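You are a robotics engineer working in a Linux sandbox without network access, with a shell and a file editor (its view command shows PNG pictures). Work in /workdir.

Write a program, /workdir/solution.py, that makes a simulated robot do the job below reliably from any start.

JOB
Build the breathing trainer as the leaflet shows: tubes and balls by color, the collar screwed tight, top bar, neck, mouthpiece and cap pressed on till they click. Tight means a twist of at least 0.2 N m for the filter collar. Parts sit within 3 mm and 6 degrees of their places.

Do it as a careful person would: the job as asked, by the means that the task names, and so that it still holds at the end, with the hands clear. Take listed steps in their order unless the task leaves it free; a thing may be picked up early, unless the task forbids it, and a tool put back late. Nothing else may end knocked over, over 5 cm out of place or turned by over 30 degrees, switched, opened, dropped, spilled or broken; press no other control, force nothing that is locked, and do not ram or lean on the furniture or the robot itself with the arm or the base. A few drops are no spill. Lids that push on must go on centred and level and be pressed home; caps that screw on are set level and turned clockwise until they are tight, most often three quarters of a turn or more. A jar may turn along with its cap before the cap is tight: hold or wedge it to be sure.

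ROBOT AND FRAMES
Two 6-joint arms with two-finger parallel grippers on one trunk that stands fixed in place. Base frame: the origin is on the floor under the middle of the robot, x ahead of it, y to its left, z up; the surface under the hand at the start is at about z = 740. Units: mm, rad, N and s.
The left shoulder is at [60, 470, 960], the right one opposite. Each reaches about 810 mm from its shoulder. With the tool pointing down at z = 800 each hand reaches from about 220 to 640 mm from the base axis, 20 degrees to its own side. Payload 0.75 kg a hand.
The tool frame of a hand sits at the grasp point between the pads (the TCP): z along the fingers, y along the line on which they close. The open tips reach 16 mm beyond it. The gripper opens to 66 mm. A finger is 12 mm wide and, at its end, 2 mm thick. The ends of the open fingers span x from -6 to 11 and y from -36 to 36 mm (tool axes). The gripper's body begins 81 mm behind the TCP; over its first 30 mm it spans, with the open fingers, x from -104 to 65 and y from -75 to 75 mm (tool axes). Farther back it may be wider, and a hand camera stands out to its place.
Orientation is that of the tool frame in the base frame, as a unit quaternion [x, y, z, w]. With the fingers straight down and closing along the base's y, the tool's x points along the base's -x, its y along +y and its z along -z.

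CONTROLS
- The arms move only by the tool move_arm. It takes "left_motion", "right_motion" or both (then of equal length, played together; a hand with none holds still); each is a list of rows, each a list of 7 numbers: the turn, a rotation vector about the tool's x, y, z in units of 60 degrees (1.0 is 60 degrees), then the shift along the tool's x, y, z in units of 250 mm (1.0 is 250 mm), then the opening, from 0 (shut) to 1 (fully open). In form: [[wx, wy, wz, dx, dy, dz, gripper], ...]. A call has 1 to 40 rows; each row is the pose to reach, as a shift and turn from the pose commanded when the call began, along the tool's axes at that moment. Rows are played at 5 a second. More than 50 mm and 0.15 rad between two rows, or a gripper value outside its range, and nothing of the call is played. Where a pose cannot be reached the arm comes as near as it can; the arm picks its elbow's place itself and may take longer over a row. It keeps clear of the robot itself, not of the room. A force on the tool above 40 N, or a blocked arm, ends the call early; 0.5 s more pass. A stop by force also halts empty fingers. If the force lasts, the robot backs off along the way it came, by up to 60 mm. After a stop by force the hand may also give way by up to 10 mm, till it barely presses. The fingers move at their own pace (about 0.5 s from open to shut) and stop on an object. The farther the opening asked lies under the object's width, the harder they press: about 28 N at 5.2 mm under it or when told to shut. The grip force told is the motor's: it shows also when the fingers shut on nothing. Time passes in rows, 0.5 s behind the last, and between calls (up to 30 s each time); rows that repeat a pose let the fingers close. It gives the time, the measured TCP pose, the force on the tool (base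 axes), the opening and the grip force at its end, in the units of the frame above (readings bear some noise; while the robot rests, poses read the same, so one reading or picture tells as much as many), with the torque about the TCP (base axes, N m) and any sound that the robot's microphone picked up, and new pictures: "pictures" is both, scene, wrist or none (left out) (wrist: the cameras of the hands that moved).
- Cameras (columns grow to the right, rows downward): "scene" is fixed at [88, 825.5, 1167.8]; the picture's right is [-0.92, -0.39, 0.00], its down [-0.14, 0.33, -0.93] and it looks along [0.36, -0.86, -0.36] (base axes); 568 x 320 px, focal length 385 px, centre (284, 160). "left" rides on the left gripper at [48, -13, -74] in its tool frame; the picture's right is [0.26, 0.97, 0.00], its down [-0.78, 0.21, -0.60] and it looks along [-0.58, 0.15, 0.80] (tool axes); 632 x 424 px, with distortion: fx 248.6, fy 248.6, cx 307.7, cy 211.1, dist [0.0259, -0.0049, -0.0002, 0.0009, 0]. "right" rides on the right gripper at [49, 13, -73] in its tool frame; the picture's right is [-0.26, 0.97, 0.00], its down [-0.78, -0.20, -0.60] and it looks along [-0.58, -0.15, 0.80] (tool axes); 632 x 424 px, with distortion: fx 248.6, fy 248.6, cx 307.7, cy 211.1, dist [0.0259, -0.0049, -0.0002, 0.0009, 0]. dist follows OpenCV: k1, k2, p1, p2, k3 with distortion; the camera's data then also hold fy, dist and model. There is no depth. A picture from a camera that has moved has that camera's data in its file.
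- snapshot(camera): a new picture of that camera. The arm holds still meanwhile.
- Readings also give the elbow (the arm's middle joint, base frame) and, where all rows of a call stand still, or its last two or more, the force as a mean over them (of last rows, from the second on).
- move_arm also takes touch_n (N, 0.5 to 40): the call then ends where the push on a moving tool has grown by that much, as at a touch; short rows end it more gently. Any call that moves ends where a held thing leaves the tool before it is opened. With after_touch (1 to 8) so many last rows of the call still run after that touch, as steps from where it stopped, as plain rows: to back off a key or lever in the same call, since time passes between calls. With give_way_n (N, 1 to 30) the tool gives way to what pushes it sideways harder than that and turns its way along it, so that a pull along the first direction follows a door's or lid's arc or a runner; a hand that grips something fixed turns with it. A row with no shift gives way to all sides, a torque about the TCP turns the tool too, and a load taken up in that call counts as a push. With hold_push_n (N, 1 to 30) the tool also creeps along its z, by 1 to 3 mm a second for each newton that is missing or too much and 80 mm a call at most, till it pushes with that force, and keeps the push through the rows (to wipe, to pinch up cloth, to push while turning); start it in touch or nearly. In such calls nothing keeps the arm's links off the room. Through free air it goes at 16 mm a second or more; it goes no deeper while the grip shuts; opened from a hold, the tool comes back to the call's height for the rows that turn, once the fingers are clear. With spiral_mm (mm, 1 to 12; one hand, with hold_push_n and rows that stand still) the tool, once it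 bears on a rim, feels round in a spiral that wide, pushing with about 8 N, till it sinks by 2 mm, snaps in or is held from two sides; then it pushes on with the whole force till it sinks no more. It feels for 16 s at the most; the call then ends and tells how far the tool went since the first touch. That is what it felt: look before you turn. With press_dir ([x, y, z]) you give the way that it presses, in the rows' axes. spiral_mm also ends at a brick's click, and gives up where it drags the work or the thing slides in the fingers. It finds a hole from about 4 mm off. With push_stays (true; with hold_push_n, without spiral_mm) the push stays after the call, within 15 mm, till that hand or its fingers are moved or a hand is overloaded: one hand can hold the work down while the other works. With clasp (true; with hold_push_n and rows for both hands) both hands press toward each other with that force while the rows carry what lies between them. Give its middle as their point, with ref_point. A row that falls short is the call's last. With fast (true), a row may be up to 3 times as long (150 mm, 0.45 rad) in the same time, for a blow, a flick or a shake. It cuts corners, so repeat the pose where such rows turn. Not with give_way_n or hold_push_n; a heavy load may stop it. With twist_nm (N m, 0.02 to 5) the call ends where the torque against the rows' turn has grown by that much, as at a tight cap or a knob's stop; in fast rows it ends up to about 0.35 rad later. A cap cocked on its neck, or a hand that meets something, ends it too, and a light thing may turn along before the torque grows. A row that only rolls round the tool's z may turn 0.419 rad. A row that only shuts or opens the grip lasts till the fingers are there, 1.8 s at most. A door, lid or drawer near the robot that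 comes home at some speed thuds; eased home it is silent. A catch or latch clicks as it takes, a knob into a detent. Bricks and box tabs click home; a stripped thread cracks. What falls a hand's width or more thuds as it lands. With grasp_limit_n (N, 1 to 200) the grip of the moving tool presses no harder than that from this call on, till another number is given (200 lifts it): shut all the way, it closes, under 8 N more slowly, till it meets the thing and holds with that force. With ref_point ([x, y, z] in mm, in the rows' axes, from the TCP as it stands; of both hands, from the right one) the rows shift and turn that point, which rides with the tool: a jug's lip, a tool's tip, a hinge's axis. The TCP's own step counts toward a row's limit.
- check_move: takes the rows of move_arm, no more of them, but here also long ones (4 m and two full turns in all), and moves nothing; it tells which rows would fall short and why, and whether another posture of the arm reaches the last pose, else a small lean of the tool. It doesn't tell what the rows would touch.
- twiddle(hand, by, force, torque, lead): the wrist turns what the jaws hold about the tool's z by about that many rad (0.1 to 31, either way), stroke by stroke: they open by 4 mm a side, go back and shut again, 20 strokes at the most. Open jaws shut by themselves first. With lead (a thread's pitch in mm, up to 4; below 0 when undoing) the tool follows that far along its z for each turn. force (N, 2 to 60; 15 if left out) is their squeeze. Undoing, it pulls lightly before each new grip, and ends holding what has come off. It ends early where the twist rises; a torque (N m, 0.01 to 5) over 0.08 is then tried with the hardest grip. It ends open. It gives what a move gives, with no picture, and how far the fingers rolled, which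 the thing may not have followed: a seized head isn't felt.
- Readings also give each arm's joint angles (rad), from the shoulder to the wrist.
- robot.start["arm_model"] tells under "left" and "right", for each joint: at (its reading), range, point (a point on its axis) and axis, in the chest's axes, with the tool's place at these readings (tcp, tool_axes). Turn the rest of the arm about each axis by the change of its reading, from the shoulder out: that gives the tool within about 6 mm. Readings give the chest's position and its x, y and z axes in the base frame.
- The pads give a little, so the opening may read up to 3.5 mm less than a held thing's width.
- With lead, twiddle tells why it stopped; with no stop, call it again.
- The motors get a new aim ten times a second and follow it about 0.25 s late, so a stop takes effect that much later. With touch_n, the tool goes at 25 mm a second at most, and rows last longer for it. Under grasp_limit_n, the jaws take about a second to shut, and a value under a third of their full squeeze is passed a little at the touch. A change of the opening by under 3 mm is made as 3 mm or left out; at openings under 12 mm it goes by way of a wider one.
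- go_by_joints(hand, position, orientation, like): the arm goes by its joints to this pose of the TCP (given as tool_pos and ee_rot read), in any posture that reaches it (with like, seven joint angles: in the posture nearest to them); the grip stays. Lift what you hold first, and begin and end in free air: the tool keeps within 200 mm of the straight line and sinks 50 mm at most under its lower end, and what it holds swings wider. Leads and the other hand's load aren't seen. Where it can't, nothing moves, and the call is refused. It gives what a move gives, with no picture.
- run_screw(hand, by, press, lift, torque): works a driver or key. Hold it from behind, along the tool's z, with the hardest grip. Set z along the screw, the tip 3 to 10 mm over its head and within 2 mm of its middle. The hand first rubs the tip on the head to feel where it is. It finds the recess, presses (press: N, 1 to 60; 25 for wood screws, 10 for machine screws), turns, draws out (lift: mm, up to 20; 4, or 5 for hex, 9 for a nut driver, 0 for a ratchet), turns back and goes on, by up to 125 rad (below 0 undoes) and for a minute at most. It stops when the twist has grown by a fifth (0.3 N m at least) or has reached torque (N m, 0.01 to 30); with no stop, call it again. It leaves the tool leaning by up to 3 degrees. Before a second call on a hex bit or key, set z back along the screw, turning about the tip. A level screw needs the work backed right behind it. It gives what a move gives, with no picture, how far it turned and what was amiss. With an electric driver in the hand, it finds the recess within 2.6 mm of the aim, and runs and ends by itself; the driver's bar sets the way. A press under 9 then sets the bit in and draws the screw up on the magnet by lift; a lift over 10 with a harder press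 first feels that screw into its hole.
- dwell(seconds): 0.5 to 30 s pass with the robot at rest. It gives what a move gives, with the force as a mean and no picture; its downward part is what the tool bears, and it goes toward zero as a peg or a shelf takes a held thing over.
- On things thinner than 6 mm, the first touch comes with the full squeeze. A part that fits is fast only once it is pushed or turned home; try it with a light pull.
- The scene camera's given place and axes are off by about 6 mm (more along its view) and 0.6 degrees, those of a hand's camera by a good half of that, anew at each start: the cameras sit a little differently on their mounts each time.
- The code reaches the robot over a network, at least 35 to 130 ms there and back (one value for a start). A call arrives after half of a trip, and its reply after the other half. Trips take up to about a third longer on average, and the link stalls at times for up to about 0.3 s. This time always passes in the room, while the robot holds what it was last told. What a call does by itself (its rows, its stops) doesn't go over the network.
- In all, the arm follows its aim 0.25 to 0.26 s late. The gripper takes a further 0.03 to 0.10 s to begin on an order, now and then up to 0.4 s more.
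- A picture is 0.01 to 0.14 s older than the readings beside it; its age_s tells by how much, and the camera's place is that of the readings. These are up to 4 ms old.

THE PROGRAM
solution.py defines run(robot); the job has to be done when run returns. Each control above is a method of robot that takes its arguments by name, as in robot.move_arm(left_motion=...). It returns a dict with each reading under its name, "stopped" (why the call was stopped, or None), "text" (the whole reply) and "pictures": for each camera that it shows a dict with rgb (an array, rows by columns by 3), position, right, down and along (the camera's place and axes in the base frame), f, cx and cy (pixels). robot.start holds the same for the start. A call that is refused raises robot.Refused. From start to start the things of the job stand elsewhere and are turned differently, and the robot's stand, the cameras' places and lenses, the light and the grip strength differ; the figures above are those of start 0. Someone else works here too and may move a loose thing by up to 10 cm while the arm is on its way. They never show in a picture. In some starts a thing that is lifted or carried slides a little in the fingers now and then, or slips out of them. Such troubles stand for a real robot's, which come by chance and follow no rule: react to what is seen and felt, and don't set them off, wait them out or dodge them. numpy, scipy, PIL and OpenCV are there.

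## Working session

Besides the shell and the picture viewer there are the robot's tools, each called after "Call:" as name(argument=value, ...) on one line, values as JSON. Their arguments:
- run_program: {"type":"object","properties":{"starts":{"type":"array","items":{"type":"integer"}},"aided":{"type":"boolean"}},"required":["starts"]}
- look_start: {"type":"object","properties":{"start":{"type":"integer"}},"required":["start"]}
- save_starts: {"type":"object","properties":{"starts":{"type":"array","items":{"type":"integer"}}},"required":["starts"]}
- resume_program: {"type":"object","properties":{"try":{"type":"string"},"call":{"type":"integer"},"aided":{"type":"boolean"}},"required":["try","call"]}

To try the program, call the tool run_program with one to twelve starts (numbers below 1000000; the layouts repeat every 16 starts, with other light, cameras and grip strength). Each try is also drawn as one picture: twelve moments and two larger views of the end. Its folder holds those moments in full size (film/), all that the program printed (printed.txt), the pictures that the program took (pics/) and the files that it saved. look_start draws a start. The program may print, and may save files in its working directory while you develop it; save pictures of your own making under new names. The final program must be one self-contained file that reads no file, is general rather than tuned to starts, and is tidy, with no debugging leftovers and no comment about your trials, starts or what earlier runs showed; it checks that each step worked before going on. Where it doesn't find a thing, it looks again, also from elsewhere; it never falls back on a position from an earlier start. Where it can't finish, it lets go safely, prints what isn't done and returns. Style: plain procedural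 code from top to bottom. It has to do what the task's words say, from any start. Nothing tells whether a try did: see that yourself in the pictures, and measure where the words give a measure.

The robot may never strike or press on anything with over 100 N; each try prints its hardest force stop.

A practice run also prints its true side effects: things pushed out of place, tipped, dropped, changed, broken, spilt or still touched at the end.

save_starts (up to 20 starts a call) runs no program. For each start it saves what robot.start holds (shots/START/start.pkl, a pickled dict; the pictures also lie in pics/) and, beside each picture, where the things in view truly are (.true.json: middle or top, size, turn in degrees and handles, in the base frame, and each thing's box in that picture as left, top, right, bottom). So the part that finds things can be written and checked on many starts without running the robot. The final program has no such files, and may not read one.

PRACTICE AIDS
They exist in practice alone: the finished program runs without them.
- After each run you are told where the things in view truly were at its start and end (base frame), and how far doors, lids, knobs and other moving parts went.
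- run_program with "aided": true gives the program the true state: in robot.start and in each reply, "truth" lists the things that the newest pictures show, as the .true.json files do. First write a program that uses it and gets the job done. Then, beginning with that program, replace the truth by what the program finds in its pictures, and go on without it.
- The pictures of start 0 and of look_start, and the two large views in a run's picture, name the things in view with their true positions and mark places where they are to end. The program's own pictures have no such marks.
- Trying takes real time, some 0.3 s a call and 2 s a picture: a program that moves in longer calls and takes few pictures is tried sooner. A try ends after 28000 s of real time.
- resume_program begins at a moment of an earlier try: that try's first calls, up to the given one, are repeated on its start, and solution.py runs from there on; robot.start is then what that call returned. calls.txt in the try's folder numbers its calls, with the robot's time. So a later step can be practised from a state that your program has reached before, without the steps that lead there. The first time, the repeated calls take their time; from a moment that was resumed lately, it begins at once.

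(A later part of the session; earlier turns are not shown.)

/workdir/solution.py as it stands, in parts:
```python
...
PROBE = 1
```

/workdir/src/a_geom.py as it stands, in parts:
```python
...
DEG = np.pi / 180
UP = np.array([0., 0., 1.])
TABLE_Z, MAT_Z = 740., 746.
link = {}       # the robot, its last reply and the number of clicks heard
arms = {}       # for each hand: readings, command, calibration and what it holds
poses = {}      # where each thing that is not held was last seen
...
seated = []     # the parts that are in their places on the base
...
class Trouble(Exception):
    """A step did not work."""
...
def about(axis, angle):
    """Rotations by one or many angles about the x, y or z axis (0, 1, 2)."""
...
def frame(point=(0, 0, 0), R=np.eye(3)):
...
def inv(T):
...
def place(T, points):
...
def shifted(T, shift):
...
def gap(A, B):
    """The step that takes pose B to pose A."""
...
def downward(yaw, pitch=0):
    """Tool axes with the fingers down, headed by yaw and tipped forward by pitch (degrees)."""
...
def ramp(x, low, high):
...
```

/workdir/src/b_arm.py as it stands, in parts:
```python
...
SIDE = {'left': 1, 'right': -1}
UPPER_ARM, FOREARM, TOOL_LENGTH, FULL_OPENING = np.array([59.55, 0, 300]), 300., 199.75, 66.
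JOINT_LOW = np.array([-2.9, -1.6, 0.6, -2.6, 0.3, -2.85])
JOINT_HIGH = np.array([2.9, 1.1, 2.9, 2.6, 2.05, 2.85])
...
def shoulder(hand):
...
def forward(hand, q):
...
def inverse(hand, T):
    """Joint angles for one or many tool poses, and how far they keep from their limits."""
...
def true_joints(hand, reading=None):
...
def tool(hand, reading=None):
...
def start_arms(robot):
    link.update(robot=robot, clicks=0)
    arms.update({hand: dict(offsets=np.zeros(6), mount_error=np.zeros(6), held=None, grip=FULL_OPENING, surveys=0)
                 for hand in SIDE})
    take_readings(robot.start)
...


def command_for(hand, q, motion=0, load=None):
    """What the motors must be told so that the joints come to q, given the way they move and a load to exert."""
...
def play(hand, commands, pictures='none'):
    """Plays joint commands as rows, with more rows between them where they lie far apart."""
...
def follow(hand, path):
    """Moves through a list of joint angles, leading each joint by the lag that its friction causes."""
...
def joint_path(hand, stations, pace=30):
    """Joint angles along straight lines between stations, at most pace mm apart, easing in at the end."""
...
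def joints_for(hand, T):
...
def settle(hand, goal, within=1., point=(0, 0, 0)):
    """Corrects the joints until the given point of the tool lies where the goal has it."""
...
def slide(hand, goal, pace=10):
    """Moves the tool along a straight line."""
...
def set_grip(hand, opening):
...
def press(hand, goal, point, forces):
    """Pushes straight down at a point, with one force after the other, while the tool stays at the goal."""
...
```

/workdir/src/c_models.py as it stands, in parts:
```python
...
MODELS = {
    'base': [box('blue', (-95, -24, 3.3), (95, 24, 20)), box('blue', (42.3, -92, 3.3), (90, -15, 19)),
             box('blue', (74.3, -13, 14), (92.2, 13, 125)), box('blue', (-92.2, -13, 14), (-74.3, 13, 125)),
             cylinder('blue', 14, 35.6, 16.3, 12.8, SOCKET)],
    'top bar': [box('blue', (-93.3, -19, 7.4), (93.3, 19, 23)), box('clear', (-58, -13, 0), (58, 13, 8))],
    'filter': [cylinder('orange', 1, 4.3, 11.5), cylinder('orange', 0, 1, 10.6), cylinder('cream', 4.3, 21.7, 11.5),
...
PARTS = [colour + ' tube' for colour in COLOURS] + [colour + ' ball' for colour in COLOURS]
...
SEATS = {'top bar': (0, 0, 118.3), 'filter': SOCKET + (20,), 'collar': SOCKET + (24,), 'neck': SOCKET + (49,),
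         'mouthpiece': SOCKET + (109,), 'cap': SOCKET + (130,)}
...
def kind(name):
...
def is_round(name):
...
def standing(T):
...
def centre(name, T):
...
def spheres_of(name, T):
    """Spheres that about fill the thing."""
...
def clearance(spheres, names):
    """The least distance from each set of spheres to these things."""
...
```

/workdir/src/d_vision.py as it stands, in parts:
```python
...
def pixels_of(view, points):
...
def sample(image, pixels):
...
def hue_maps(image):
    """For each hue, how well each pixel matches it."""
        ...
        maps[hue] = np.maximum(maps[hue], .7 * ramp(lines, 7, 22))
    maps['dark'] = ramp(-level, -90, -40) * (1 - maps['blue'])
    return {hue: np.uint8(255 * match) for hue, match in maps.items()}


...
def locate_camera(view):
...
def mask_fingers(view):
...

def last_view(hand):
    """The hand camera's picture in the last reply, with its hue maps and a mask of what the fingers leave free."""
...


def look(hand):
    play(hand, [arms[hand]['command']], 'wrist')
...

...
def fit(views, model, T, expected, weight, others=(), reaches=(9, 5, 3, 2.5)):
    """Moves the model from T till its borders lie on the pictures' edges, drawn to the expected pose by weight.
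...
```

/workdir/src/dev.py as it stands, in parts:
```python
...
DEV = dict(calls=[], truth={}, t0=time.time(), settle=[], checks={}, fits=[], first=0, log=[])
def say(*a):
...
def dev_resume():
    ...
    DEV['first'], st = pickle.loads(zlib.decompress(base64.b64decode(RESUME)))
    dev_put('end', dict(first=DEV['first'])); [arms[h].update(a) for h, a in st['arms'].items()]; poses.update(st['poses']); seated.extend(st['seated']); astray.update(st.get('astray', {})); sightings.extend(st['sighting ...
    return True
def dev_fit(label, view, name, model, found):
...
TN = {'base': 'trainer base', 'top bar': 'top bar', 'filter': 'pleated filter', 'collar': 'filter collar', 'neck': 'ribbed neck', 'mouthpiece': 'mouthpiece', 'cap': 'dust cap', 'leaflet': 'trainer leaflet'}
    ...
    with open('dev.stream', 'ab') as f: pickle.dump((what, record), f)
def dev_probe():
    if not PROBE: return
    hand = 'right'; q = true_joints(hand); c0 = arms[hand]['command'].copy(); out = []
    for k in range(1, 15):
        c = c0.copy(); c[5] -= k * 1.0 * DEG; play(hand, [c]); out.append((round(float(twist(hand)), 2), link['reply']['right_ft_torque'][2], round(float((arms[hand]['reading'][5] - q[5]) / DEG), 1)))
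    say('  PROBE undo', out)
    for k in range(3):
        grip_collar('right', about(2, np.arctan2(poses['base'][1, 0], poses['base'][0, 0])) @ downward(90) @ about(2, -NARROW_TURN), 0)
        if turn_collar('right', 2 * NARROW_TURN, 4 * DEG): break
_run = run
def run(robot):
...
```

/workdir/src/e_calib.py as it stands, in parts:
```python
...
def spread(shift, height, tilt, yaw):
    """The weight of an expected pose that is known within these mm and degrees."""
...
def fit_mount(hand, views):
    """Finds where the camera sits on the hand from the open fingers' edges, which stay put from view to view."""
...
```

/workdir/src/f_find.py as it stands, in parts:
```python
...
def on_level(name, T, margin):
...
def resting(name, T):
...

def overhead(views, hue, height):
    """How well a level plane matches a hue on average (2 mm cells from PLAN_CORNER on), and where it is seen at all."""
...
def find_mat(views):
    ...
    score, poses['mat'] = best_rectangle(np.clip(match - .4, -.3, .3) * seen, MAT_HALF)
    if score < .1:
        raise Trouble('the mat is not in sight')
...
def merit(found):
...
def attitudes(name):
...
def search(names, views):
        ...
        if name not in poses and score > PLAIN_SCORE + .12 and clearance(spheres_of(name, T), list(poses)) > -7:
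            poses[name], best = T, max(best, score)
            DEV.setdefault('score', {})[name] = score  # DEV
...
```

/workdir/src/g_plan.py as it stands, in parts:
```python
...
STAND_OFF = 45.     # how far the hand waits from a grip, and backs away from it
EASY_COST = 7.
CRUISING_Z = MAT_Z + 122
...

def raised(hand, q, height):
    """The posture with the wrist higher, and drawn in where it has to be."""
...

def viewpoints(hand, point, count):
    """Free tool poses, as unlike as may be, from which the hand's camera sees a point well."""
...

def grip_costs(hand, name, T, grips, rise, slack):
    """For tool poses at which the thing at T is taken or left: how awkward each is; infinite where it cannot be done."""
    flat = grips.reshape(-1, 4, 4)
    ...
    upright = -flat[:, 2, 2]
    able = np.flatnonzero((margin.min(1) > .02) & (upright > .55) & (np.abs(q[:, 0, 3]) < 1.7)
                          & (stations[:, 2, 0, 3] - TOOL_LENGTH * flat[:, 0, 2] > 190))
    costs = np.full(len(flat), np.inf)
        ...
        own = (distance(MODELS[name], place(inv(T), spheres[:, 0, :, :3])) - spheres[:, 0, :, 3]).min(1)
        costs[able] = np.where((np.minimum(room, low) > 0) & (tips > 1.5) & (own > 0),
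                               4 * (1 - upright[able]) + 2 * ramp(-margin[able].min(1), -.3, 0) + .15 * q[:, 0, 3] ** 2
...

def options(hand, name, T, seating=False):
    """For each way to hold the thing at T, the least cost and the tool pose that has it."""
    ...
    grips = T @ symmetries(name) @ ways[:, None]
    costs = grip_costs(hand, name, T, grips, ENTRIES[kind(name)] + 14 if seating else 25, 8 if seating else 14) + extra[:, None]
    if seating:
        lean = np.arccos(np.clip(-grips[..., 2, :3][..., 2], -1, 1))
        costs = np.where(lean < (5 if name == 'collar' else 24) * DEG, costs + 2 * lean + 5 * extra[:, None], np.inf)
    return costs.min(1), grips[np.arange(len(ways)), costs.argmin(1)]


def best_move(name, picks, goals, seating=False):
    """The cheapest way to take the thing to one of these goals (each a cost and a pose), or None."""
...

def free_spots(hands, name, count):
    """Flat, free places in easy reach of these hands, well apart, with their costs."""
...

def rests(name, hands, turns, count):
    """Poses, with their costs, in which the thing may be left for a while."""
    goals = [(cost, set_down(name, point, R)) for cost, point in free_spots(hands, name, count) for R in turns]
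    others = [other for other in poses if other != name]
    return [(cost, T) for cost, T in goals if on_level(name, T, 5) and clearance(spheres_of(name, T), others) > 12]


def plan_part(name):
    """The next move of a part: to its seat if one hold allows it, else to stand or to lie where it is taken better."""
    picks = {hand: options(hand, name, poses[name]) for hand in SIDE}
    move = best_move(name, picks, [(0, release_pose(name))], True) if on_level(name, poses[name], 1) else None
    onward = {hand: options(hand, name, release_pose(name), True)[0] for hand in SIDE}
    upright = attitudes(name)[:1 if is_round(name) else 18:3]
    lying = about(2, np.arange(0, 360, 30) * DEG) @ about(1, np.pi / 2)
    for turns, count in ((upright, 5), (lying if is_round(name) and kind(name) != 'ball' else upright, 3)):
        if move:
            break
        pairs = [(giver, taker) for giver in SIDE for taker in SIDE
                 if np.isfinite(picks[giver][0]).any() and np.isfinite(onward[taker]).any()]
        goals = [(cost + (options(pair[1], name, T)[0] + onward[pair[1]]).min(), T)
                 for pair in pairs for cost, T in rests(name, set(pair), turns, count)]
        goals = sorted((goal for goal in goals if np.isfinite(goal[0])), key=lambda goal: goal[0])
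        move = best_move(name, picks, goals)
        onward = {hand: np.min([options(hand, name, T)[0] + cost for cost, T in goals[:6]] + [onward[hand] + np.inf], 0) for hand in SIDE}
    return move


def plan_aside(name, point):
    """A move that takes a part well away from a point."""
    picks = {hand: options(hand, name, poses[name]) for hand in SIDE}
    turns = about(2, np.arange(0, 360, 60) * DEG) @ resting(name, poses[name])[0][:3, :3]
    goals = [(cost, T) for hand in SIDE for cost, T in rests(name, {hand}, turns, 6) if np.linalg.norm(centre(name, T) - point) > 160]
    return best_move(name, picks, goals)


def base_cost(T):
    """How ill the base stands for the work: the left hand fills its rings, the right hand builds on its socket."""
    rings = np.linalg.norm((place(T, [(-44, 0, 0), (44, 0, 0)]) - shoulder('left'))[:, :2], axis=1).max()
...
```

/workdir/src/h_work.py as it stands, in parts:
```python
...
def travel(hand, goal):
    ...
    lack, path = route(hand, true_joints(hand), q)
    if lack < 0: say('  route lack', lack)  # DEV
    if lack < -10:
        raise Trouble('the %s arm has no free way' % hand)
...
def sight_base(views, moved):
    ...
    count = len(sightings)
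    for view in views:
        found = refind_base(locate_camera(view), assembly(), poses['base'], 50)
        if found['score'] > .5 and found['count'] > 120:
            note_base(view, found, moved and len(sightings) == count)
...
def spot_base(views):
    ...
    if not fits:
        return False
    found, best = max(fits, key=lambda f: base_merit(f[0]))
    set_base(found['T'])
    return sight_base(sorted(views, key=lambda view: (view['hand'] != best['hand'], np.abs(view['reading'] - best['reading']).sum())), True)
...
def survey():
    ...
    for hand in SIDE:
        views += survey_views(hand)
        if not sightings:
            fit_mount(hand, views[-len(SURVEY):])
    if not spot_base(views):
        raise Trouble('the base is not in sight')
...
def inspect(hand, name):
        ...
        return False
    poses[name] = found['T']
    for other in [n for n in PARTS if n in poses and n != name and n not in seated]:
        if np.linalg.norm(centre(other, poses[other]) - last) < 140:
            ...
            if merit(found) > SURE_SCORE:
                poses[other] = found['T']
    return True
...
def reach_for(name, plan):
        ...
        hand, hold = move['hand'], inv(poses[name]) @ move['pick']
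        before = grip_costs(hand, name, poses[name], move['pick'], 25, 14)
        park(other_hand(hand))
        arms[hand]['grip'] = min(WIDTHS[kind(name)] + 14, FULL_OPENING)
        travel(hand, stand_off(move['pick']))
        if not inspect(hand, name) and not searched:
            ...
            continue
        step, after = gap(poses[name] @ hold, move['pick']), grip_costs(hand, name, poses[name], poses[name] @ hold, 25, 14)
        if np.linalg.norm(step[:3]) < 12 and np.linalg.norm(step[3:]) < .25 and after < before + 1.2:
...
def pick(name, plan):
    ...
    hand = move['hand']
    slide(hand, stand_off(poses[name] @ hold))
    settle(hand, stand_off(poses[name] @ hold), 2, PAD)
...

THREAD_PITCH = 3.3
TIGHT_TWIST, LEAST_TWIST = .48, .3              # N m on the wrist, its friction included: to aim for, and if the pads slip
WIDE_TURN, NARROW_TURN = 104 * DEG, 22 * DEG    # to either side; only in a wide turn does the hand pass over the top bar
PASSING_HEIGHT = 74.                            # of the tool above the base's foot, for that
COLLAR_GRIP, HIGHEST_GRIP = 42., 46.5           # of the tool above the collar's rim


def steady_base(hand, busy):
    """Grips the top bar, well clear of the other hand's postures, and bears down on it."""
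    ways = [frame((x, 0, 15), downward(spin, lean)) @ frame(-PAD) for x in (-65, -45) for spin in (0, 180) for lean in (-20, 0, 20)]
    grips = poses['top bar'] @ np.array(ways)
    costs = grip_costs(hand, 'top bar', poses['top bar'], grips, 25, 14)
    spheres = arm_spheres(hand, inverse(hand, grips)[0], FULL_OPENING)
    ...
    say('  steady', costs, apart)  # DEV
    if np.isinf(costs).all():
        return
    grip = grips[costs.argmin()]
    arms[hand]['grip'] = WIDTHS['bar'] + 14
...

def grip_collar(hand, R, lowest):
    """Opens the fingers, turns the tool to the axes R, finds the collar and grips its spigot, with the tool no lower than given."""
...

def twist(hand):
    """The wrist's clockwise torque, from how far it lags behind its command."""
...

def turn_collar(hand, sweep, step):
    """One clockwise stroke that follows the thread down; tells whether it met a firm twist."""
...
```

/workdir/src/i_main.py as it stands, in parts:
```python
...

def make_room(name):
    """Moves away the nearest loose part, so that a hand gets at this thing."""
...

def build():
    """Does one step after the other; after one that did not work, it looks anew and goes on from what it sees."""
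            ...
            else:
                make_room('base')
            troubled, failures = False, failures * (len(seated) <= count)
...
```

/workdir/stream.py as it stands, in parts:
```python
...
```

```bash
cd /workdir; cat > sub.py <<'E'
def sub(f,a,b):
    f='/workdir/src/'+f; s=open(f).read(); assert s.count(a)==1,(f,s.count(a),a); open(f,'w').write(s.replace(a,b))
def between(f,a,b,new):
    f='/workdir/src/'+f; s=open(f).read(); i=s.index(a); j=s.index(b,i) if b else len(s); open(f,'w').write(s[:i]+new+s[j:])
E
python3 - <<'E'
exec(open('sub.py').read())
# white balance, highlights
sub('d_vision.py',"""    maps['dark'] =""","""    shine = ramp(cv2.morphologyEx(level, cv2.MORPH_TOPHAT, np.ones((11, 11))), 15, 40)
    maps['blue'] = np.maximum(maps['blue'], shine * cv2.dilate(maps['blue'], np.ones((9, 9))))
    maps['dark'] =""")
between('d_vision.py','def last_view(hand):','def look(hand):','''def develop(view):
    \"\"\"Adds to a view its hue maps, a mask of what the fingers leave free, and the camera's place.\"\"\"
    gains = arms[view['hand']]['gains']
    view['image'] = cv2.GaussianBlur(np.float32(np.minimum(view['rgb'] * gains, 255 * gains.min())), (0, 0), .6)
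    view['maps'] = hue_maps(view['image'])
    return locate_camera(mask_fingers(view))


def last_view(hand):
    arm = arms[hand]
    return develop(dict(link['reply']['pictures'][hand], hand=hand, reading=arm['reading'], opening=arm['opening']))


''')
sub('b_arm.py',"""    arms.update({hand: dict(offsets=np.zeros(6), mount_error=np.zeros(6), held=None, grip=FULL_OPENING, surveys=0)
                 for hand in SIDE})""","""    arms.update({hand: dict(offsets=np.zeros(6), mount_error=np.zeros(6), gains=np.ones(3), surveys=0, held=None,
                            grip=FULL_OPENING) for hand in SIDE})""")
sub('e_calib.py',"""    for view in views:
        locate_camera(mask_fingers(view))
""","""

def balance_colours(hand, views):
    \"\"\"Finds the gains that take the camera's colour cast off the grey table.\"\"\"
    points = np.array([[(x, y, TABLE_Z) for x in range(220, 660, 10) for y in range(-450, 450, 10)]])
    colours = np.vstack([sample(view['image'], pixels_of(view, points))[sample(view['free'], pixels_of(view, points)) > .99]
                         for view in views])
    levels = colours.mean(1)
    grey = colours[(levels > np.median(levels)) & (colours.max(1) < 245) & (np.ptp(colours, axis=1) < .35 * levels)]
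    if len(grey) > 200:
        arms[hand]['gains'] = arms[hand]['gains'] / np.median(grey / grey.mean(1, keepdims=True), 0)
""")
sub('h_work.py',"""        views += survey_views(hand)
        if not sightings:
            fit_mount(hand, views[-len(SURVEY):])
""","""        own = survey_views(hand)
        if not sightings:
            fit_mount(hand, own)
        balance_colours(hand, own)
        views += [develop(view) for view in own]
""")
sub('f_find.py',"if score < .1:","if score < .04:")
# not sunk
sub('f_find.py',"""def overhead(""","""def unsunk(name, T):
    \"\"\"The pose, lifted if it would have the thing sunk into the mat or the table.\"\"\"
    depth = centre(name, resting(name, T)[0])[2] - centre(name, T)[2] - (1.5 if on_level(name, T, 6) else 5)
    return shifted(T, max(depth, 0) * UP)


def overhead(""")
sub('f_find.py',"poses[name], best = T, max(best, score)","poses[name], best = unsunk(name, T), max(best, score)")
sub('h_work.py',"""        return False
    poses[name] = found['T']
""","""        return False
    poses[name] = unsunk(name, found['T'])
""")
sub('h_work.py',"poses[other] = found['T']","poses[other] = unsunk(other, found['T'])")
sub('h_work.py',"""        poses[name] = found['T']
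    settle""","""        poses[name] = unsunk(name, found['T'])
    settle""")
# route
between('g_plan.py','def raised(','def viewpoints(','''def raised(hand, q, shift):
    """The posture with the tool shifted, and the wrist drawn in where it has to be."""
    T = shifted(forward(hand, q), shift)
    wrist = T[:3, 3] - TOOL_LENGTH * T[:3, 2] - shoulder(hand)
    excess = 1 - np.sqrt(max(586 ** 2 - wrist[2] ** 2, 1e4)) / np.hypot(*wrist[:2])
    return np.clip(inverse(hand, shifted(T, -max(excess, 0) * wrist * [1, 1, 0]))[0], JOINT_LOW, JOINT_HIGH) if shift.any() else q


def lack_of_room(hand, postures, opening):
    """How much room a path lacks: at its ends it needs what there is, and the farther from them the more."""
    fine = np.vstack([np.linspace(a, b, 3)[:2] for a, b in zip(postures, postures[1:])] + postures[-1:])
    spheres = arm_spheres(hand, fine, opening, True)
    room = np.min([clearance(spheres, list(poses)), over_floor(spheres), from_other_arm(hand, spheres) - 10], 0)
    run = np.r_[0, np.cumsum(np.linalg.norm(np.diff(spheres[..., :3], axis=0), axis=-1).max(1))]
    need = np.minimum(20, np.minimum(room[0] + .12 * run, room[-1] + .12 * (run[-1] - run)) - 2)
    DEV['room'] = (room.min(), room[0], room[-1])  # DEV
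    return np.maximum(need - room, 0)


def route(hand, start, goal):
    """A path between two postures, above the tallest loose thing if it can be, and how much room it lacks."""
    opening = max(arms[hand]['opening'], arms[hand]['grip'])
    ends = arm_spheres(hand, np.array([start, goal]), opening, True)
    lifts = np.clip(CRUISING_Z - (ends[..., 2] - ends[..., 3]).min(1), 0, min(np.linalg.norm(ends[0] - ends[1], axis=1).max(), 130))
    detours = [(0, 0, z) for z in (0, 35, 80, -60)]
    detours += [R @ (far, 0, z) for z, far in ((0, 60), (-50, 70), (-90, 100)) for R in about(2, np.arange(0, 360, 45) * DEG)]
    best, chosen = (np.inf,), np.zeros((2, 3))
    for end, detour in [(end, detour) for end in (1, 0, 1) for detour in detours]:
        trial = np.where(np.arange(2)[:, None] == end, detour, chosen)
        shifts = np.c_[trial[:, :2], np.maximum(trial[:, 2] + lifts, 0)]
        path = joint_path(hand, [start, raised(hand, start, shifts[0]), raised(hand, goal, shifts[1]), goal])
        lack = lack_of_room(hand, [start] + path, opening)
        if lack.max() + lack.mean() < best[0] - .3:
            best, chosen = (lack.max() + lack.mean(), lack.max(), path), trial
            DEV['route'] = (chosen.ravel(), DEV['room'])  # DEV
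        if best[0] < .5:
            break
    return best[1:]


''')
sub('h_work.py',"""    if lack < 0: say('  route lack', lack)  # DEV
    if lack < -10:""","""    if lack > .5: say('  route lack', lack, DEV['route'][0], np.array(DEV['route'][1]))  # DEV
    if lack > 10:""")
# planner
sub('g_plan.py','''def grip_costs(hand, name, T, grips, rise, slack):
    """For tool poses at which the thing at T is taken or left: how awkward each is; infinite where it cannot be done."""''','''def grip_costs(hand, name, T, grips, rise=25, slack=14, spare=0):
    """For tool poses at which the thing at T is taken or left: how awkward each is; infinite where too little is to spare."""''')
sub('g_plan.py',"(margin.min(1) > .02) & (upright > .55) & (np.abs(q[:, 0, 3]) < 1.7)","(margin.min(1) > .02 + .02 * spare) & (upright > .55 + .01 * spare) & (np.abs(q[:, 0, 3]) < 1.7 - .03 * spare)")
sub('g_plan.py',"flat[:, 0, 2] > 190))","flat[:, 0, 2] > 190 + 3 * spare))")
sub('g_plan.py',"(np.minimum(room, low) > 0)","(np.minimum(room, low) > spare)")
sub('g_plan.py',"def options(hand, name, T, seating=False):","def options(hand, name, T, seating=False, spare=0):")
sub('g_plan.py',"""    costs = grip_costs(hand, name, T, grips, ENTRIES[kind(name)] + 14 if seating else 25, 8 if seating else 14) + extra[:, None]
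    if seating:
        lean = np.arccos(np.clip(-grips[..., 2, :3][..., 2], -1, 1))
        costs = np.where(lean < (5 if name == 'collar' else 24) * DEG, costs + 2 * lean + 5 * extra[:, None], np.inf)
""","""    if seating:
        costs = grip_costs(hand, name, T, grips, ENTRIES[kind(name)] + 14, 8)
        lean = np.arccos(np.clip(-grips[..., 2, 2], -1, 1))
        costs = np.where(lean < (5 if name == 'collar' else 24) * DEG, costs + 2 * lean + 6 * extra[:, None], np.inf)
    else:
        costs = grip_costs(hand, name, T, grips, spare=spare) + extra[:, None]
""")
between('g_plan.py','def best_move(','def free_spots(','''def ways_at(name, T, seating=False, spare=0):
    """The options of both hands: costs and tool poses, by hand and way to hold."""
    return [np.array(both) for both in zip(*(options(hand, name, T, seating, spare) for hand in SIDE))]


def stop_at(name, T, cost=0, seating=False, spare=0):
    """A place to leave the thing, what it costs to use it, and the ways to hold the thing there."""
    costs, grips = ways_at(name, T, seating, spare)
    return dict(goal=T, cost=cost, costs=costs, grips=grips, seating=seating)


def best_move(name, stops, remaining):
    """The cheapest move of the thing to one of these stops, given the cost that remains from each; or None."""
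    costs, grips = ways_at(name, poses[name])
    totals = np.array([costs + stop['costs'] + stop['cost'] + rest for stop, rest in zip(stops, remaining)])
    if np.isfinite(totals).any():
        i, h, k = np.unravel_index(totals.argmin(), totals.shape)
        return dict(stops[i], cost=totals.min(), hand=list(SIDE)[h], pick=grips[h, k], leave=stops[i]['grips'][h, k])


def first_move(name, ends, stops):
    """The first move on the cheapest way to one of the ends, by way of any of the stops; or None."""
    stops = ends + [stop for stop in stops if np.isfinite(stop['costs']).any()]
    remaining = np.where(np.arange(len(stops)) < len(ends), 0, np.inf)
    for _ in range(3):
        onward = np.min([stop['costs'] + stop['cost'] + rest for stop, rest in zip(stops, remaining)], 0)
        remaining[len(ends):] = [(stop['costs'] + onward).min() + REGRIP_COST for stop in stops[len(ends):]]
    return best_move(name, stops, remaining)


''')
between('g_plan.py','def rests(','def base_cost(','''def rests(name, hands, turns, count):
    """Stops where these hands may leave the thing for a while."""
    goals = [(cost, set_down(name, point, R)) for cost, point in free_spots(hands, name, count) for R in turns]
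    others = [other for other in poses if other != name]
    return [stop_at(name, T, cost, spare=3) for cost, T in goals
            if on_level(name, T, 5) and clearance(spheres_of(name, T), others) > 12]


def can_take(name):
    return np.isfinite(ways_at(name, poses[name])[0]).any()


def plan_part(name):
    """The next move of a part: to its seat if one hold allows it, else to stand or to lie where it is taken better."""
    if not can_take(name):
        return None
    ends, stops = [stop_at(name, release_pose(name), seating=True)], []
    move = best_move(name, ends, [0]) if on_level(name, poses[name], 1) else None
    upright = attitudes(name)[:1 if is_round(name) else 18:3]
    lying = about(2, np.arange(0, 360, 30) * DEG) @ about(1, np.pi / 2) if is_round(name) and kind(name) != 'ball' else []
    for turns, count, enough in ((upright, 6, EASY_COST), (lying, 3, EASY_COST + REGRIP_COST)):
        if not move or move['cost'] > enough:
            stops += [stop for hands in (['left'], ['right'], SIDE) for stop in rests(name, hands, turns, count)]
            ends[0]['cost'] = 0
            move = first_move(name, ends, stops)
    return move


def plan_aside(name, point):
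    """A move that takes a part well away from a point."""
    turns = about(2, np.arange(0, 360, 60) * DEG) @ resting(name, poses[name])[0][:3, :3]
    turns = turns[:1] if is_round(name) and standing(poses[name]) else turns
    stops = [stop for hand in SIDE for stop in rests(name, [hand], turns, 6) if np.linalg.norm(centre(name, stop['goal']) - point) > 200]
    return best_move(name, stops, np.zeros(len(stops)))


''')
E
sed -n '/^def plan_base/,$p' src/g_plan.py
```

```text
def plan_base():
    """The next move of the base towards the best place for it."""
    def at(x, y, yaw):
        return poses['mat'] @ frame((x, y, MAT_Z - TABLE_Z), about(2, yaw * DEG))

    goals = [at(x, y, yaw) for x in range(-70, 21, 10) for y in range(-60, 101, 12) for yaw in range(-90, -9, 10)]
    goals = sorted(((2 * base_cost(T), T) for T in goals), key=lambda goal: goal[0])[:12]
    picks = {hand: options(hand, 'base', poses['base']) for hand in SIDE}
    move = best_move('base', picks, goals)
    if move:
        return dict(move, last=True)
    onward = {hand: np.min([options(hand, 'base', T)[0] + cost for cost, T in goals[:3]], 0) for hand in SIDE}
    goals = [at(x, y, yaw) for x in (-30, 0, 25) for y in (-30, 0, 30) for yaw in range(0, 360, 30)]
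    goals = [(min((options(hand, 'base', T)[0] + onward[hand]).min() for hand in SIDE), T) for T in goals if np.isfinite(base_cost(T))]
    move = best_move('base', picks, goals)
    return move and dict(move, last=False)
```

```bash
cd /workdir; python3 - <<'E'
exec(open('sub.py').read())
sub('g_plan.py',"""    ends, stops = [stop_at(name, release_pose(name), seating=True)], []
    move = best_move(name, ends, [0]) if on_level(name, poses[name], 1) else None
""","""    ends, stops = [stop_at(name, release_pose(name), seating=True)], []
    move = best_move(name, ends, [0])
""")
sub('g_plan.py',"            ends[0]['cost'] = 0\n","")
sub('g_plan.py',"""    totals = np.array([costs + stop['costs'] + stop['cost'] + rest for stop, rest in zip(stops, remaining)])
""","""    totals = np.array([costs + stop['costs'] + stop['cost'] + rest for stop, rest in zip(stops, remaining)])
    if not on_level(name, poses[name], 1):
        totals[[stop['seating'] for stop in stops]] = np.inf
""")
sub('g_plan.py',"given the cost that remains from each; or None.\"\"\"","given the cost that remains from each; or None.\n\n    A part that does not rest level is set down before it is seated.\"\"\"")
between('g_plan.py',"    picks = {hand: options(hand, 'base'",None,"""    ends = [stop_at('base', T, cost) for cost, T in goals]
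    move = best_move('base', ends, np.zeros(len(ends)))
    if not move:
        goals = [at(x, y, yaw) for x in (-30, 0, 25) for y in (-30, 0, 30) for yaw in range(0, 360, 30)]
        move = first_move('base', ends, [stop_at('base', T, spare=3) for T in goals if np.isfinite(base_cost(T))])
    return move and dict(move, last=any(move['goal'] is end['goal'] for end in ends))
""")
sub('g_plan.py',"EASY_COST = 7.","EASY_COST, REGRIP_COST = 7., 2.")
sub('h_work.py',"move['pick'], 25, 14)","move['pick'])")
sub('h_work.py',"poses[name] @ hold, 25, 14)","poses[name] @ hold)")
between('i_main.py','def make_room(','def build(','''def make_room(name, plan):
    """Moves away a loose part that stands in the way of the plan for this thing."""
    point, hidden = centre(name, poses[name]), {}
    near = {other: np.linalg.norm(centre(other, T) - point) for other, T in poses.items() if other in PARTS}
    for other in sorted(near, key=near.get):
        if other != name and other not in seated and near[other] < 200 and not (hidden and plan()):
            hidden[other] = poses.pop(other)
    helps = hidden and plan()
    poses.update(hidden)
    for other in reversed(hidden) if helps else []:
        if plan_aside(other, point):
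            move = pick(other, lambda: plan_aside(other, point))
            return put_down(move['hand'], move['goal'])
    raise Trouble('no hand can take the %s' % name)


def move_part(names):
    """Moves the first of these parts that is easy to take: to its seat, or to a better place for that."""
    costs = {}
    for name in names:
        if name not in poses and not look_for(name):
            raise Trouble('the %s is not in sight' % name)
        if name == 'collar' and on_seat(name):
            return screw_collar()
        if min(costs.values(), default=np.inf) > EASY_COST:
            costs[name] = (plan_part(name) or dict(cost=np.inf))['cost']
    name = min(costs, key=costs.get)
    if np.isinf(costs[name]):
        return make_room(name, lambda: plan_part(name))
    move = pick(name, lambda: plan_part(name))
    (seat if move['seating'] else put_down)(move['hand'], move['goal'])
    if name in seated and next_parts() in (['top bar'], []):
        review()


''')
sub('i_main.py',"make_room('base')","make_room('base', plan_base)")
sub('i_main.py',"""    for other in sorted(near, key=near.get):
        if other != name and other not in seated and near[other] < 200 and not (hidden and plan()):
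            hidden[other] = poses.pop(other)
    helps = hidden and plan()
    poses.update(hidden)
""","""    for other in sorted(near, key=near.get):
        if not helps and other != name and other not in seated and near[other] < 200:
            hidden[other] = poses.pop(other)
            helps = plan()
    poses.update(hidden)
""")
sub('i_main.py',"point, hidden = centre(name, poses[name]), {}","point, hidden, helps = centre(name, poses[name]), {}, False")
between('h_work.py','THREAD_PITCH =','def steady_base(','''THREAD_PITCH = 3.3
SNUG_TWIST, TIGHT_TWIST = .22, .5   # N m on the wrist, its friction included
WIDE_TURN = 104 * DEG               # to either side, with the spigot in the fingers and the hand passing over the top bar
NARROW_TURN = 30 * DEG              # to either side, with the body in the fingers and the hand leaning away from the top bar
PASSING_HEIGHT = 74.                # of the tool above the base's foot
SPIGOT_HEIGHTS = (33.5, 38.)        # lowest and highest place of the pads on the collar
BODY_HEIGHT, BODY_WIDTH, BODY_LEAN = 19., 42.8, 20 * DEG


''')
sub('h_work.py',"for x in (-65, -45) for spin in (0, 180) for lean in (-20, 0, 20)]","for x in (-76, -60) for spin in (0, 180)\n            for lean in (-35, -20, 0, 20, 35)]")
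sub('h_work.py',"poses['top bar'], grips, 25, 14)","poses['top bar'], grips)")
sub('h_work.py',"""    if np.isinf(costs).all():
        return
""","""    if np.isinf(costs).all():
        raise Trouble('the %s hand cannot hold the base' % hand)
""")
between('h_work.py','def grip_collar(','def twist(','''def collar_grip(height, spin, lean):
    """The tool pose with the pads at a height on the collar, turned by spin from facing the top bar."""
    heading = np.arctan2(poses['base'][1, 0], poses['base'][0, 0])
    return frame(poses['collar'][:3, 3] + height * UP, about(2, heading + spin) @ downward(90, lean / DEG)) @ frame(-PAD)


def find_collar(hand):
    view = look(hand)
    starts = [shifted(poses['collar'], rise * UP) for rise in (0, 4, -4)]
    found = max((fit([view], MODELS['collar'], T, T, spread(2, 2, .5, .5), scene_without('collar')) for T in starts), key=merit)
    dev_fit('collar', view, 'collar', MODELS['collar'], found); say('  truth', [DEV['truth'].get(TN['collar'], {}).get(k) for k in ('centre', 'yaw', 'foot_top_z')], DEV['truth'].get(TN['base'], {}).get('yaw'))  # DEV
    if merit(found) < GOOD_SCORE:
        raise Trouble('the collar is not on the socket')
    poses['collar'] = frame(found['T'][:3, 3])


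def swing_over_collar(hand, width, goal):
    """Opens the fingers for a width, lifts them off the collar, takes them round to a pose over it and looks at it."""
    set_grip(hand, width + 9)
    lifted = shifted(tool(hand), max(goal[2, 3] - tool(hand)[2, 3], 0) * UP)
    follow(hand, joint_path(hand, [true_joints(hand), joints_for(hand, lifted), joints_for(hand, goal)]))
    find_collar(hand)


''')
between('h_work.py','def turn_collar(',None,'''def turn_collar(hand, grip, width, sweep, step, enough):
    """Grips the collar and turns it clockwise, following the thread down; tells whether it met enough twist."""
    slide(hand, grip)
    settle(hand, grip, .8, PAD)
    set_grip(hand, 0)
    in_hand, angle, twists = centred('collar', inv(tool(hand)) @ poses['collar']), 0, [0]
    start = tool(hand) @ in_hand
    while angle < sweep and not enough(twists):
        angle = min(angle + (step if twists[-1] < SNUG_TWIST else 3 * DEG), sweep)
        goal = frame(start[:3, 3] - angle / (2 * np.pi) * THREAD_PITCH * UP, about(2, -angle) @ start[:3, :3])
        press(hand, goal @ inv(in_hand), start[:3, 3], [3])
        twists.append(twist(hand))
        say('   turn', int(angle / DEG), gap(tool(hand), goal @ inv(in_hand)) * [1, 1, 1, 57, 57, 57], link['reply'][hand + '_ft_torque'], link['reply']['left_ft_torque'][2], arms[hand]['opening'], 'twist', float(twists[-1]), 'z', float(tool(hand)[2, 3] - poses['base'][2, 3]))  # DEV
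        if abs(arms[hand]['opening'] - width) > 4:
            raise Trouble('the collar is not in the fingers')
    poses['collar'] = frame(place(tool(hand), in_hand[:3, 3]))
    follow(hand, [true_joints(hand)])
    return enough(twists)


def run_collar_down(hand):
    """Wide strokes by the spigot, till the collar is snug or lies too low for them."""
    for _ in range(10):
        swing_over_collar(hand, WIDTHS['collar'], collar_grip(SPIGOT_HEIGHTS[1] + 6, WIDE_TURN, 0))
        height = max(poses['base'][2, 3] + PASSING_HEIGHT - PAD[2] - poses['collar'][2, 3], SPIGOT_HEIGHTS[0])
        if height > SPIGOT_HEIGHTS[1] or turn_collar(hand, collar_grip(height, WIDE_TURN, 0), WIDTHS['collar'], 2 * WIDE_TURN,
                                                     20 * DEG, lambda twists: min(twists[-4:]) > SNUG_TWIST):
            break
    swing_over_collar(hand, BODY_WIDTH, collar_grip(SPIGOT_HEIGHTS[1] + 8, 0, 0))


def tighten_collar(hand):
    """Narrow strokes by the body, which takes more twist than the spigot, till the collar is tight."""
    for _ in range(24):
        swing_over_collar(hand, BODY_WIDTH, collar_grip(BODY_HEIGHT + 16, NARROW_TURN, BODY_LEAN))
        if turn_collar(hand, collar_grip(BODY_HEIGHT, NARROW_TURN, BODY_LEAN), BODY_WIDTH, 2 * NARROW_TURN, 10 * DEG,
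                       lambda twists: twists[-1] > TIGHT_TWIST or min(twists[-7:]) > .75 * TIGHT_TWIST):
            return
    raise Trouble('the collar does not get tight')


def screw_collar():
    """The left hand holds the base while the right hand screws the collar tight."""
    park('left')
    arms['right']['grip'] = WIDTHS['collar'] + 9
    travel('right', collar_grip(60, 0, 0))
    see_assembly(look('right'))
    poses['collar'] = frame(np.r_[seat_of('collar')[:2, 3], poses['collar'][2, 3]])
    grips = [collar_grip(SPIGOT_HEIGHTS[0], spin, 0) for spin in np.linspace(-WIDE_TURN, WIDE_TURN, 9)]
    steady_base('left', inverse('right', np.array(grips))[0])
    run_collar_down('right')
    tighten_collar('right')
    dev_probe()  # DEV
    say('  collar ends', poses['collar'][:3, 3] - seat_of('collar')[:3, 3])  # DEV
    if poses['collar'][2, 3] > seat_of('collar')[2, 3] + 7:
        raise Trouble('the collar is stuck')
    seated.append('collar')
    release('left')
    park('left')
    release('right')
    see_assembly(look('right'))
    say('  truth', [DEV['truth'].get(TN['collar'], {}).get(k) for k in ('centre', 'yaw', 'foot_top_z')], DEV['truth'].get(TN['base'], {}).get('yaw'))  # DEV
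''')
between('dev.py','def dev_probe','_run = run','''def dev_probe():
    if not PROBE: return
    hand = 'right'; g = tool(hand); c = poses['collar'][:3, 3]; out = []
    for k in range(1, 16):
        play(hand, [command_for(hand, joints_for(hand, frame(c, about(2, 1.5 * k * DEG)) @ frame(-c) @ g))]); out.append((round(float(twist(hand)), 2), link['reply']['right_ft_torque'][2]))
    say('  PROBE undo', out)
    for k in range(3):
        swing_over_collar(hand, BODY_WIDTH, collar_grip(BODY_HEIGHT + 16, NARROW_TURN, BODY_LEAN))
        if turn_collar(hand, collar_grip(BODY_HEIGHT, NARROW_TURN, BODY_LEAN), BODY_WIDTH, 2 * NARROW_TURN, 5 * DEG, lambda t: t[-1] > PROBE or min(t[-7:]) > .75 * PROBE): break
''')
sub('dev.py',"[arms[h].update(a) for h, a in st['arms'].items()];","[arms[h].update(a) for h, a in st['arms'].items()];")
E
grep -n "passing\|COLLAR_GRIP\|HIGHEST" src/*.py; ./mk.py
cat > t29.py <<'E'
import sys; a=sys.argv[1:]; sys.argv=['x','[]']
exec(open('t13.py').read())
world(0)
for n in PARTS[:8]: poses[n]=poses['base']@frame(SEATS[n]); seated.append(n)
for n in PARTS[9:]: poses.pop(n)
for x,y,yaw in [(334,12,-11),(379,33,-50),(419,67,-70),(410,60,-60),(390,16,-21),(444,16,-90),(410,-20,-60),(320,100,-40),(320,20,-10),(330,110,-55)]:
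    set_base(frame((x,y,746),about(2,yaw*DEG))); poses['collar']=seat_of('collar')
    G=np.array([collar_grip(h,s*NARROW_TURN,BODY_LEAN) for h in (BODY_HEIGHT,BODY_HEIGHT+16) for s in (1,0,-1)]); q,m=inverse('right',G)
    sp=arm_spheres('right',q,52)
    W=np.array([collar_grip(38,s,0) for s in np.linspace(WIDE_TURN,-WIDE_TURN,5)]); qw,mw=inverse('right',W)
    print(x,y,yaw,'m',(m*100).round(),'q3',(q[:3,3]*10).round(),'q4',(q[:3,4]*10).round(),'room',clearance(sp,[n for n in poses if n not in('collar','filter')]).round(),'| wide',(mw*100).round(),(qw[:,5]*10).round())
    ways = [frame((x, 0, 15), downward(spin, lean)) @ frame(-PAD) for x in (-76, -60) for spin in (0, 180) for lean in (-35, -20, 0, 20, 35)]
    grips = poses['top bar'] @ np.array(ways); costs = grip_costs('left', 'top bar', poses['top bar'], grips)
    spheres = arm_spheres('left', inverse('left', grips)[0], FULL_OPENING); W=np.array([collar_grip(38,s,0) for s in np.linspace(WIDE_TURN,-WIDE_TURN,9)])
    apart = np.min([from_other_arm('left', spheres, q) for q in inverse('right',W)[0]], 0); ok=np.isfinite(costs)&(apart>5)
    print('     steady',np.flatnonzero(ok),costs[ok],apart[ok])
print(collar_grip(19,0,BODY_LEAN)[:3,:3]*10, poses['base'][:3,:3]*10)
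E
export OMP_NUM_THREADS=1 OPENBLAS_NUM_THREADS=1; python3 t29.py 2>&1 | tail -32
```

```text
src/h_work.py:444:WIDE_TURN = 104 * DEG               # to either side, with the spigot in the fingers and the hand passing over the top bar
334 12 -11 m [41. 33. 24. 44. 37. 28.] q3 [ 4.  3. -0.] q4 [9. 6. 5.] room [10. 10. 10. 19. 19. 19.] | wide [37. 36. 35. 35. 36.] [-23. -14.  -5.   4.  13.]
     steady [13] [0.3] [7.1]
379 33 -50 m [26. 25. 43. 30. 29. 46.] q3 [ 2. -2. -4.] q4 [6. 5. 7.] room [10. 10. 10. 19. 19. 19.] | wide [38. 37. 37. 38. 39.] [-16.  -7.   2.  11.  20.]
     steady [ 3 13] [0.3 0.3] [23.   7.1]
419 67 -70 m [33. 37. 28. 36. 40. 31.] q3 [-1. -3. -4.] q4 [ 6.  8. 10.] room [10. 10. 10. 19. 19. 19.] | wide [23. 22. 22. 23. 25.] [-12.  -3.   6.  15.  24.]
     steady [ 3  4  5  6 13 14 15 16] [0.3 1.6 1.8 0.5 0.3 1.6 1.8 0.5] [23.  36.3 43.  28.8  7.1 20.6 27.3 14.9]
410 60 -60 m [31. 37. 34. 35. 41. 37.] q3 [ 1. -2. -4.] q4 [6. 7. 9.] room [10. 10. 10. 19. 19. 19.] | wide [26. 25. 25. 26. 27.] [-14.  -5.   4.  13.  22.]
     steady [ 3  4  6 13 14 15 16] [0.3 2.6 2.3 0.3 2.5 2.8 2.4] [23.  36.3 28.8  7.1 20.6 27.3 14.9]
390 16 -21 m [36. 36. 31. 39. 39. 34.] q3 [ 4.  2. -1.] q4 [9. 7. 6.] room [10. 10. 10. 19. 19. 19.] | wide [28. 27. 26. 26. 27.] [-22. -13.  -4.   5.  14.]
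     steady [ 3  6 13 14 15 16] [0.3 0.5 0.3 0.9 0.9 0.5] [23.  28.8  7.1 20.6 27.3 14.9]
444 16 -90 m [32. 40. 30. 36. 43. 33.] q3 [-3. -4. -4.] q4 [ 6.  8. 11.] room [10. 10. 10. 19. 19. 19.] | wide [33. 33. 33. 34. 11.] [-9.  0.  9. 18. 27.]
     steady [ 3  4  5  6 13 14 15 16] [0.3 0.9 0.9 0.4 0.3 0.9 0.9 0.4] [23.  36.3 43.  28.8  7.1 20.6 27.3 14.9]
410 -20 -60 m [18. 20. 41. 22. 24. 44.] q3 [ 2. -3. -4.] q4 [5. 5. 7.] room [10. 10. 10. 19. 19. 19.] | wide [47. 46. 46. 47. 48.] [-15.  -6.   3.  12.  21.]
     steady [ 3  4 13 14] [0.3 2.2 0.3 2. ] [23.  36.3  7.1 20.6]
320 100 -40 m [35. 32. 38. 39. 36. 41.] q3 [ 2. -1. -4.] q4 [7. 6. 8.] room [10. 10. 10. 19. 19. 19.] | wide [27. 25. 25. 26. 27.] [-16.  -7.   2.  11.  20.]
     steady [ 3  6 13 16] [0.3 1.  0.3 1.2] [23.  28.8  7.1 14.9]
320 20 -10 m [42. 33. 24. 45. 36. 28.] q3 [ 4.  3. -0.] q4 [9. 6. 5.] room [10. 10. 10. 19. 19. 19.] | wide [37. 36. 36. 36. 36.] [-23. -14.  -5.   4.  13.]
     steady [] [] []
330 110 -55 m [31. 40. 32. 35. 43. 35.] q3 [ 0. -3. -4.] q4 [6. 7. 9.] room [10. 10. 10. 19. 19. 19.] | wide [25. 24. 24. 25. 26.] [-13.  -4.   5.  14.  23.]
     steady [ 3 13] [0.5 0.4] [23.   7.1]
[[-7.7 -5.7  2.8]
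 [-5.4  8.2  2. ]
 [-3.4  0.  -9.4]] [[ 5.7  8.2  0. ]
 [-8.2  5.7  0. ]
 [ 0.   0.  10. ]]
```

```bash
cd /workdir && ls && wc -l src/*.py && cat mk.py
```

```text
a.txt
b.txt
basefits2.pkl
body.py
bs.py
cal009.pkl
close.pkl
crops.py
dev_head.py
err2.py
err2b.py
errs.py
fg.pkl
fing.py
fitbase.py
fv.py
g.pkl
lay.py
lib.py
mk.py
mont.py
off.py
old
par.sh
pics
pl.out
pl.py
refine.py
runs
shots
solution.py
src
sruns
start0
stream.py
strict.txt
sub.py
sv.py
t1.py
t10.py
t11.py
t12.py
t13.py
t14.py
t15.py
t16.py
t17.py
t18.py
t19.py
t2.py
t20.py
t21.py
t22.py
t23.py
t24.py
t25.py
t26.py
t27.py
t28.py
t29.py
t3.py
t4.py
t5.py
t6.py
t7.py
t8.py
t9.py
v
vis.py
    96 src/a_geom.py
   193 src/b_arm.py
   132 src/c_models.py
   278 src/d_vision.py
    58 src/dev.py
    83 src/e_calib.py
   236 src/f_find.py
   281 src/g_plan.py
   565 src/h_work.py
   120 src/i_main.py
  2042 total
#!/usr/bin/env python3
# mk.py [stop=N] [resume=runs/xxx:call] [extra=file] [probe=1] | mk.py final=1
import sys,glob,pickle,base64,zlib
exec(open('/workdir/stream.py').read())
o=dict(a.split('=',1) for a in sys.argv[1:])
s=''.join(open(f).read().rstrip()+'\n\n\n' for f in sorted(glob.glob('/workdir/src/[a-z]_*.py'))).rstrip()+'\n'
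if 'final' in o:
    s=''.join(l for l in s.splitlines(True) if not l.rstrip().endswith('# DEV'))
    assert 'DEV' not in s and 'dev_' not in s and 'say(' not in s
else:
    s+=open('/workdir/src/dev.py').read()
    s+='\nSTOP = %s\nPROBE = %s\n'%(o.get('stop','12'),o.get('probe','0'))
if 'resume' in o:
    d,c=o['resume'].split(':'); D=read_run('/workdir/'+d); c=int(c)
    print(D['checks'][c][0]); s+='RESUME = %r\n'%base64.b64encode(zlib.compress(pickle.dumps((c,D['checks'][c][1]))))
if 'extra' in o: s+=open(o['extra']).read()
open('/workdir/solution.py','w').write(s); compile(s,'solution.py','exec')
```

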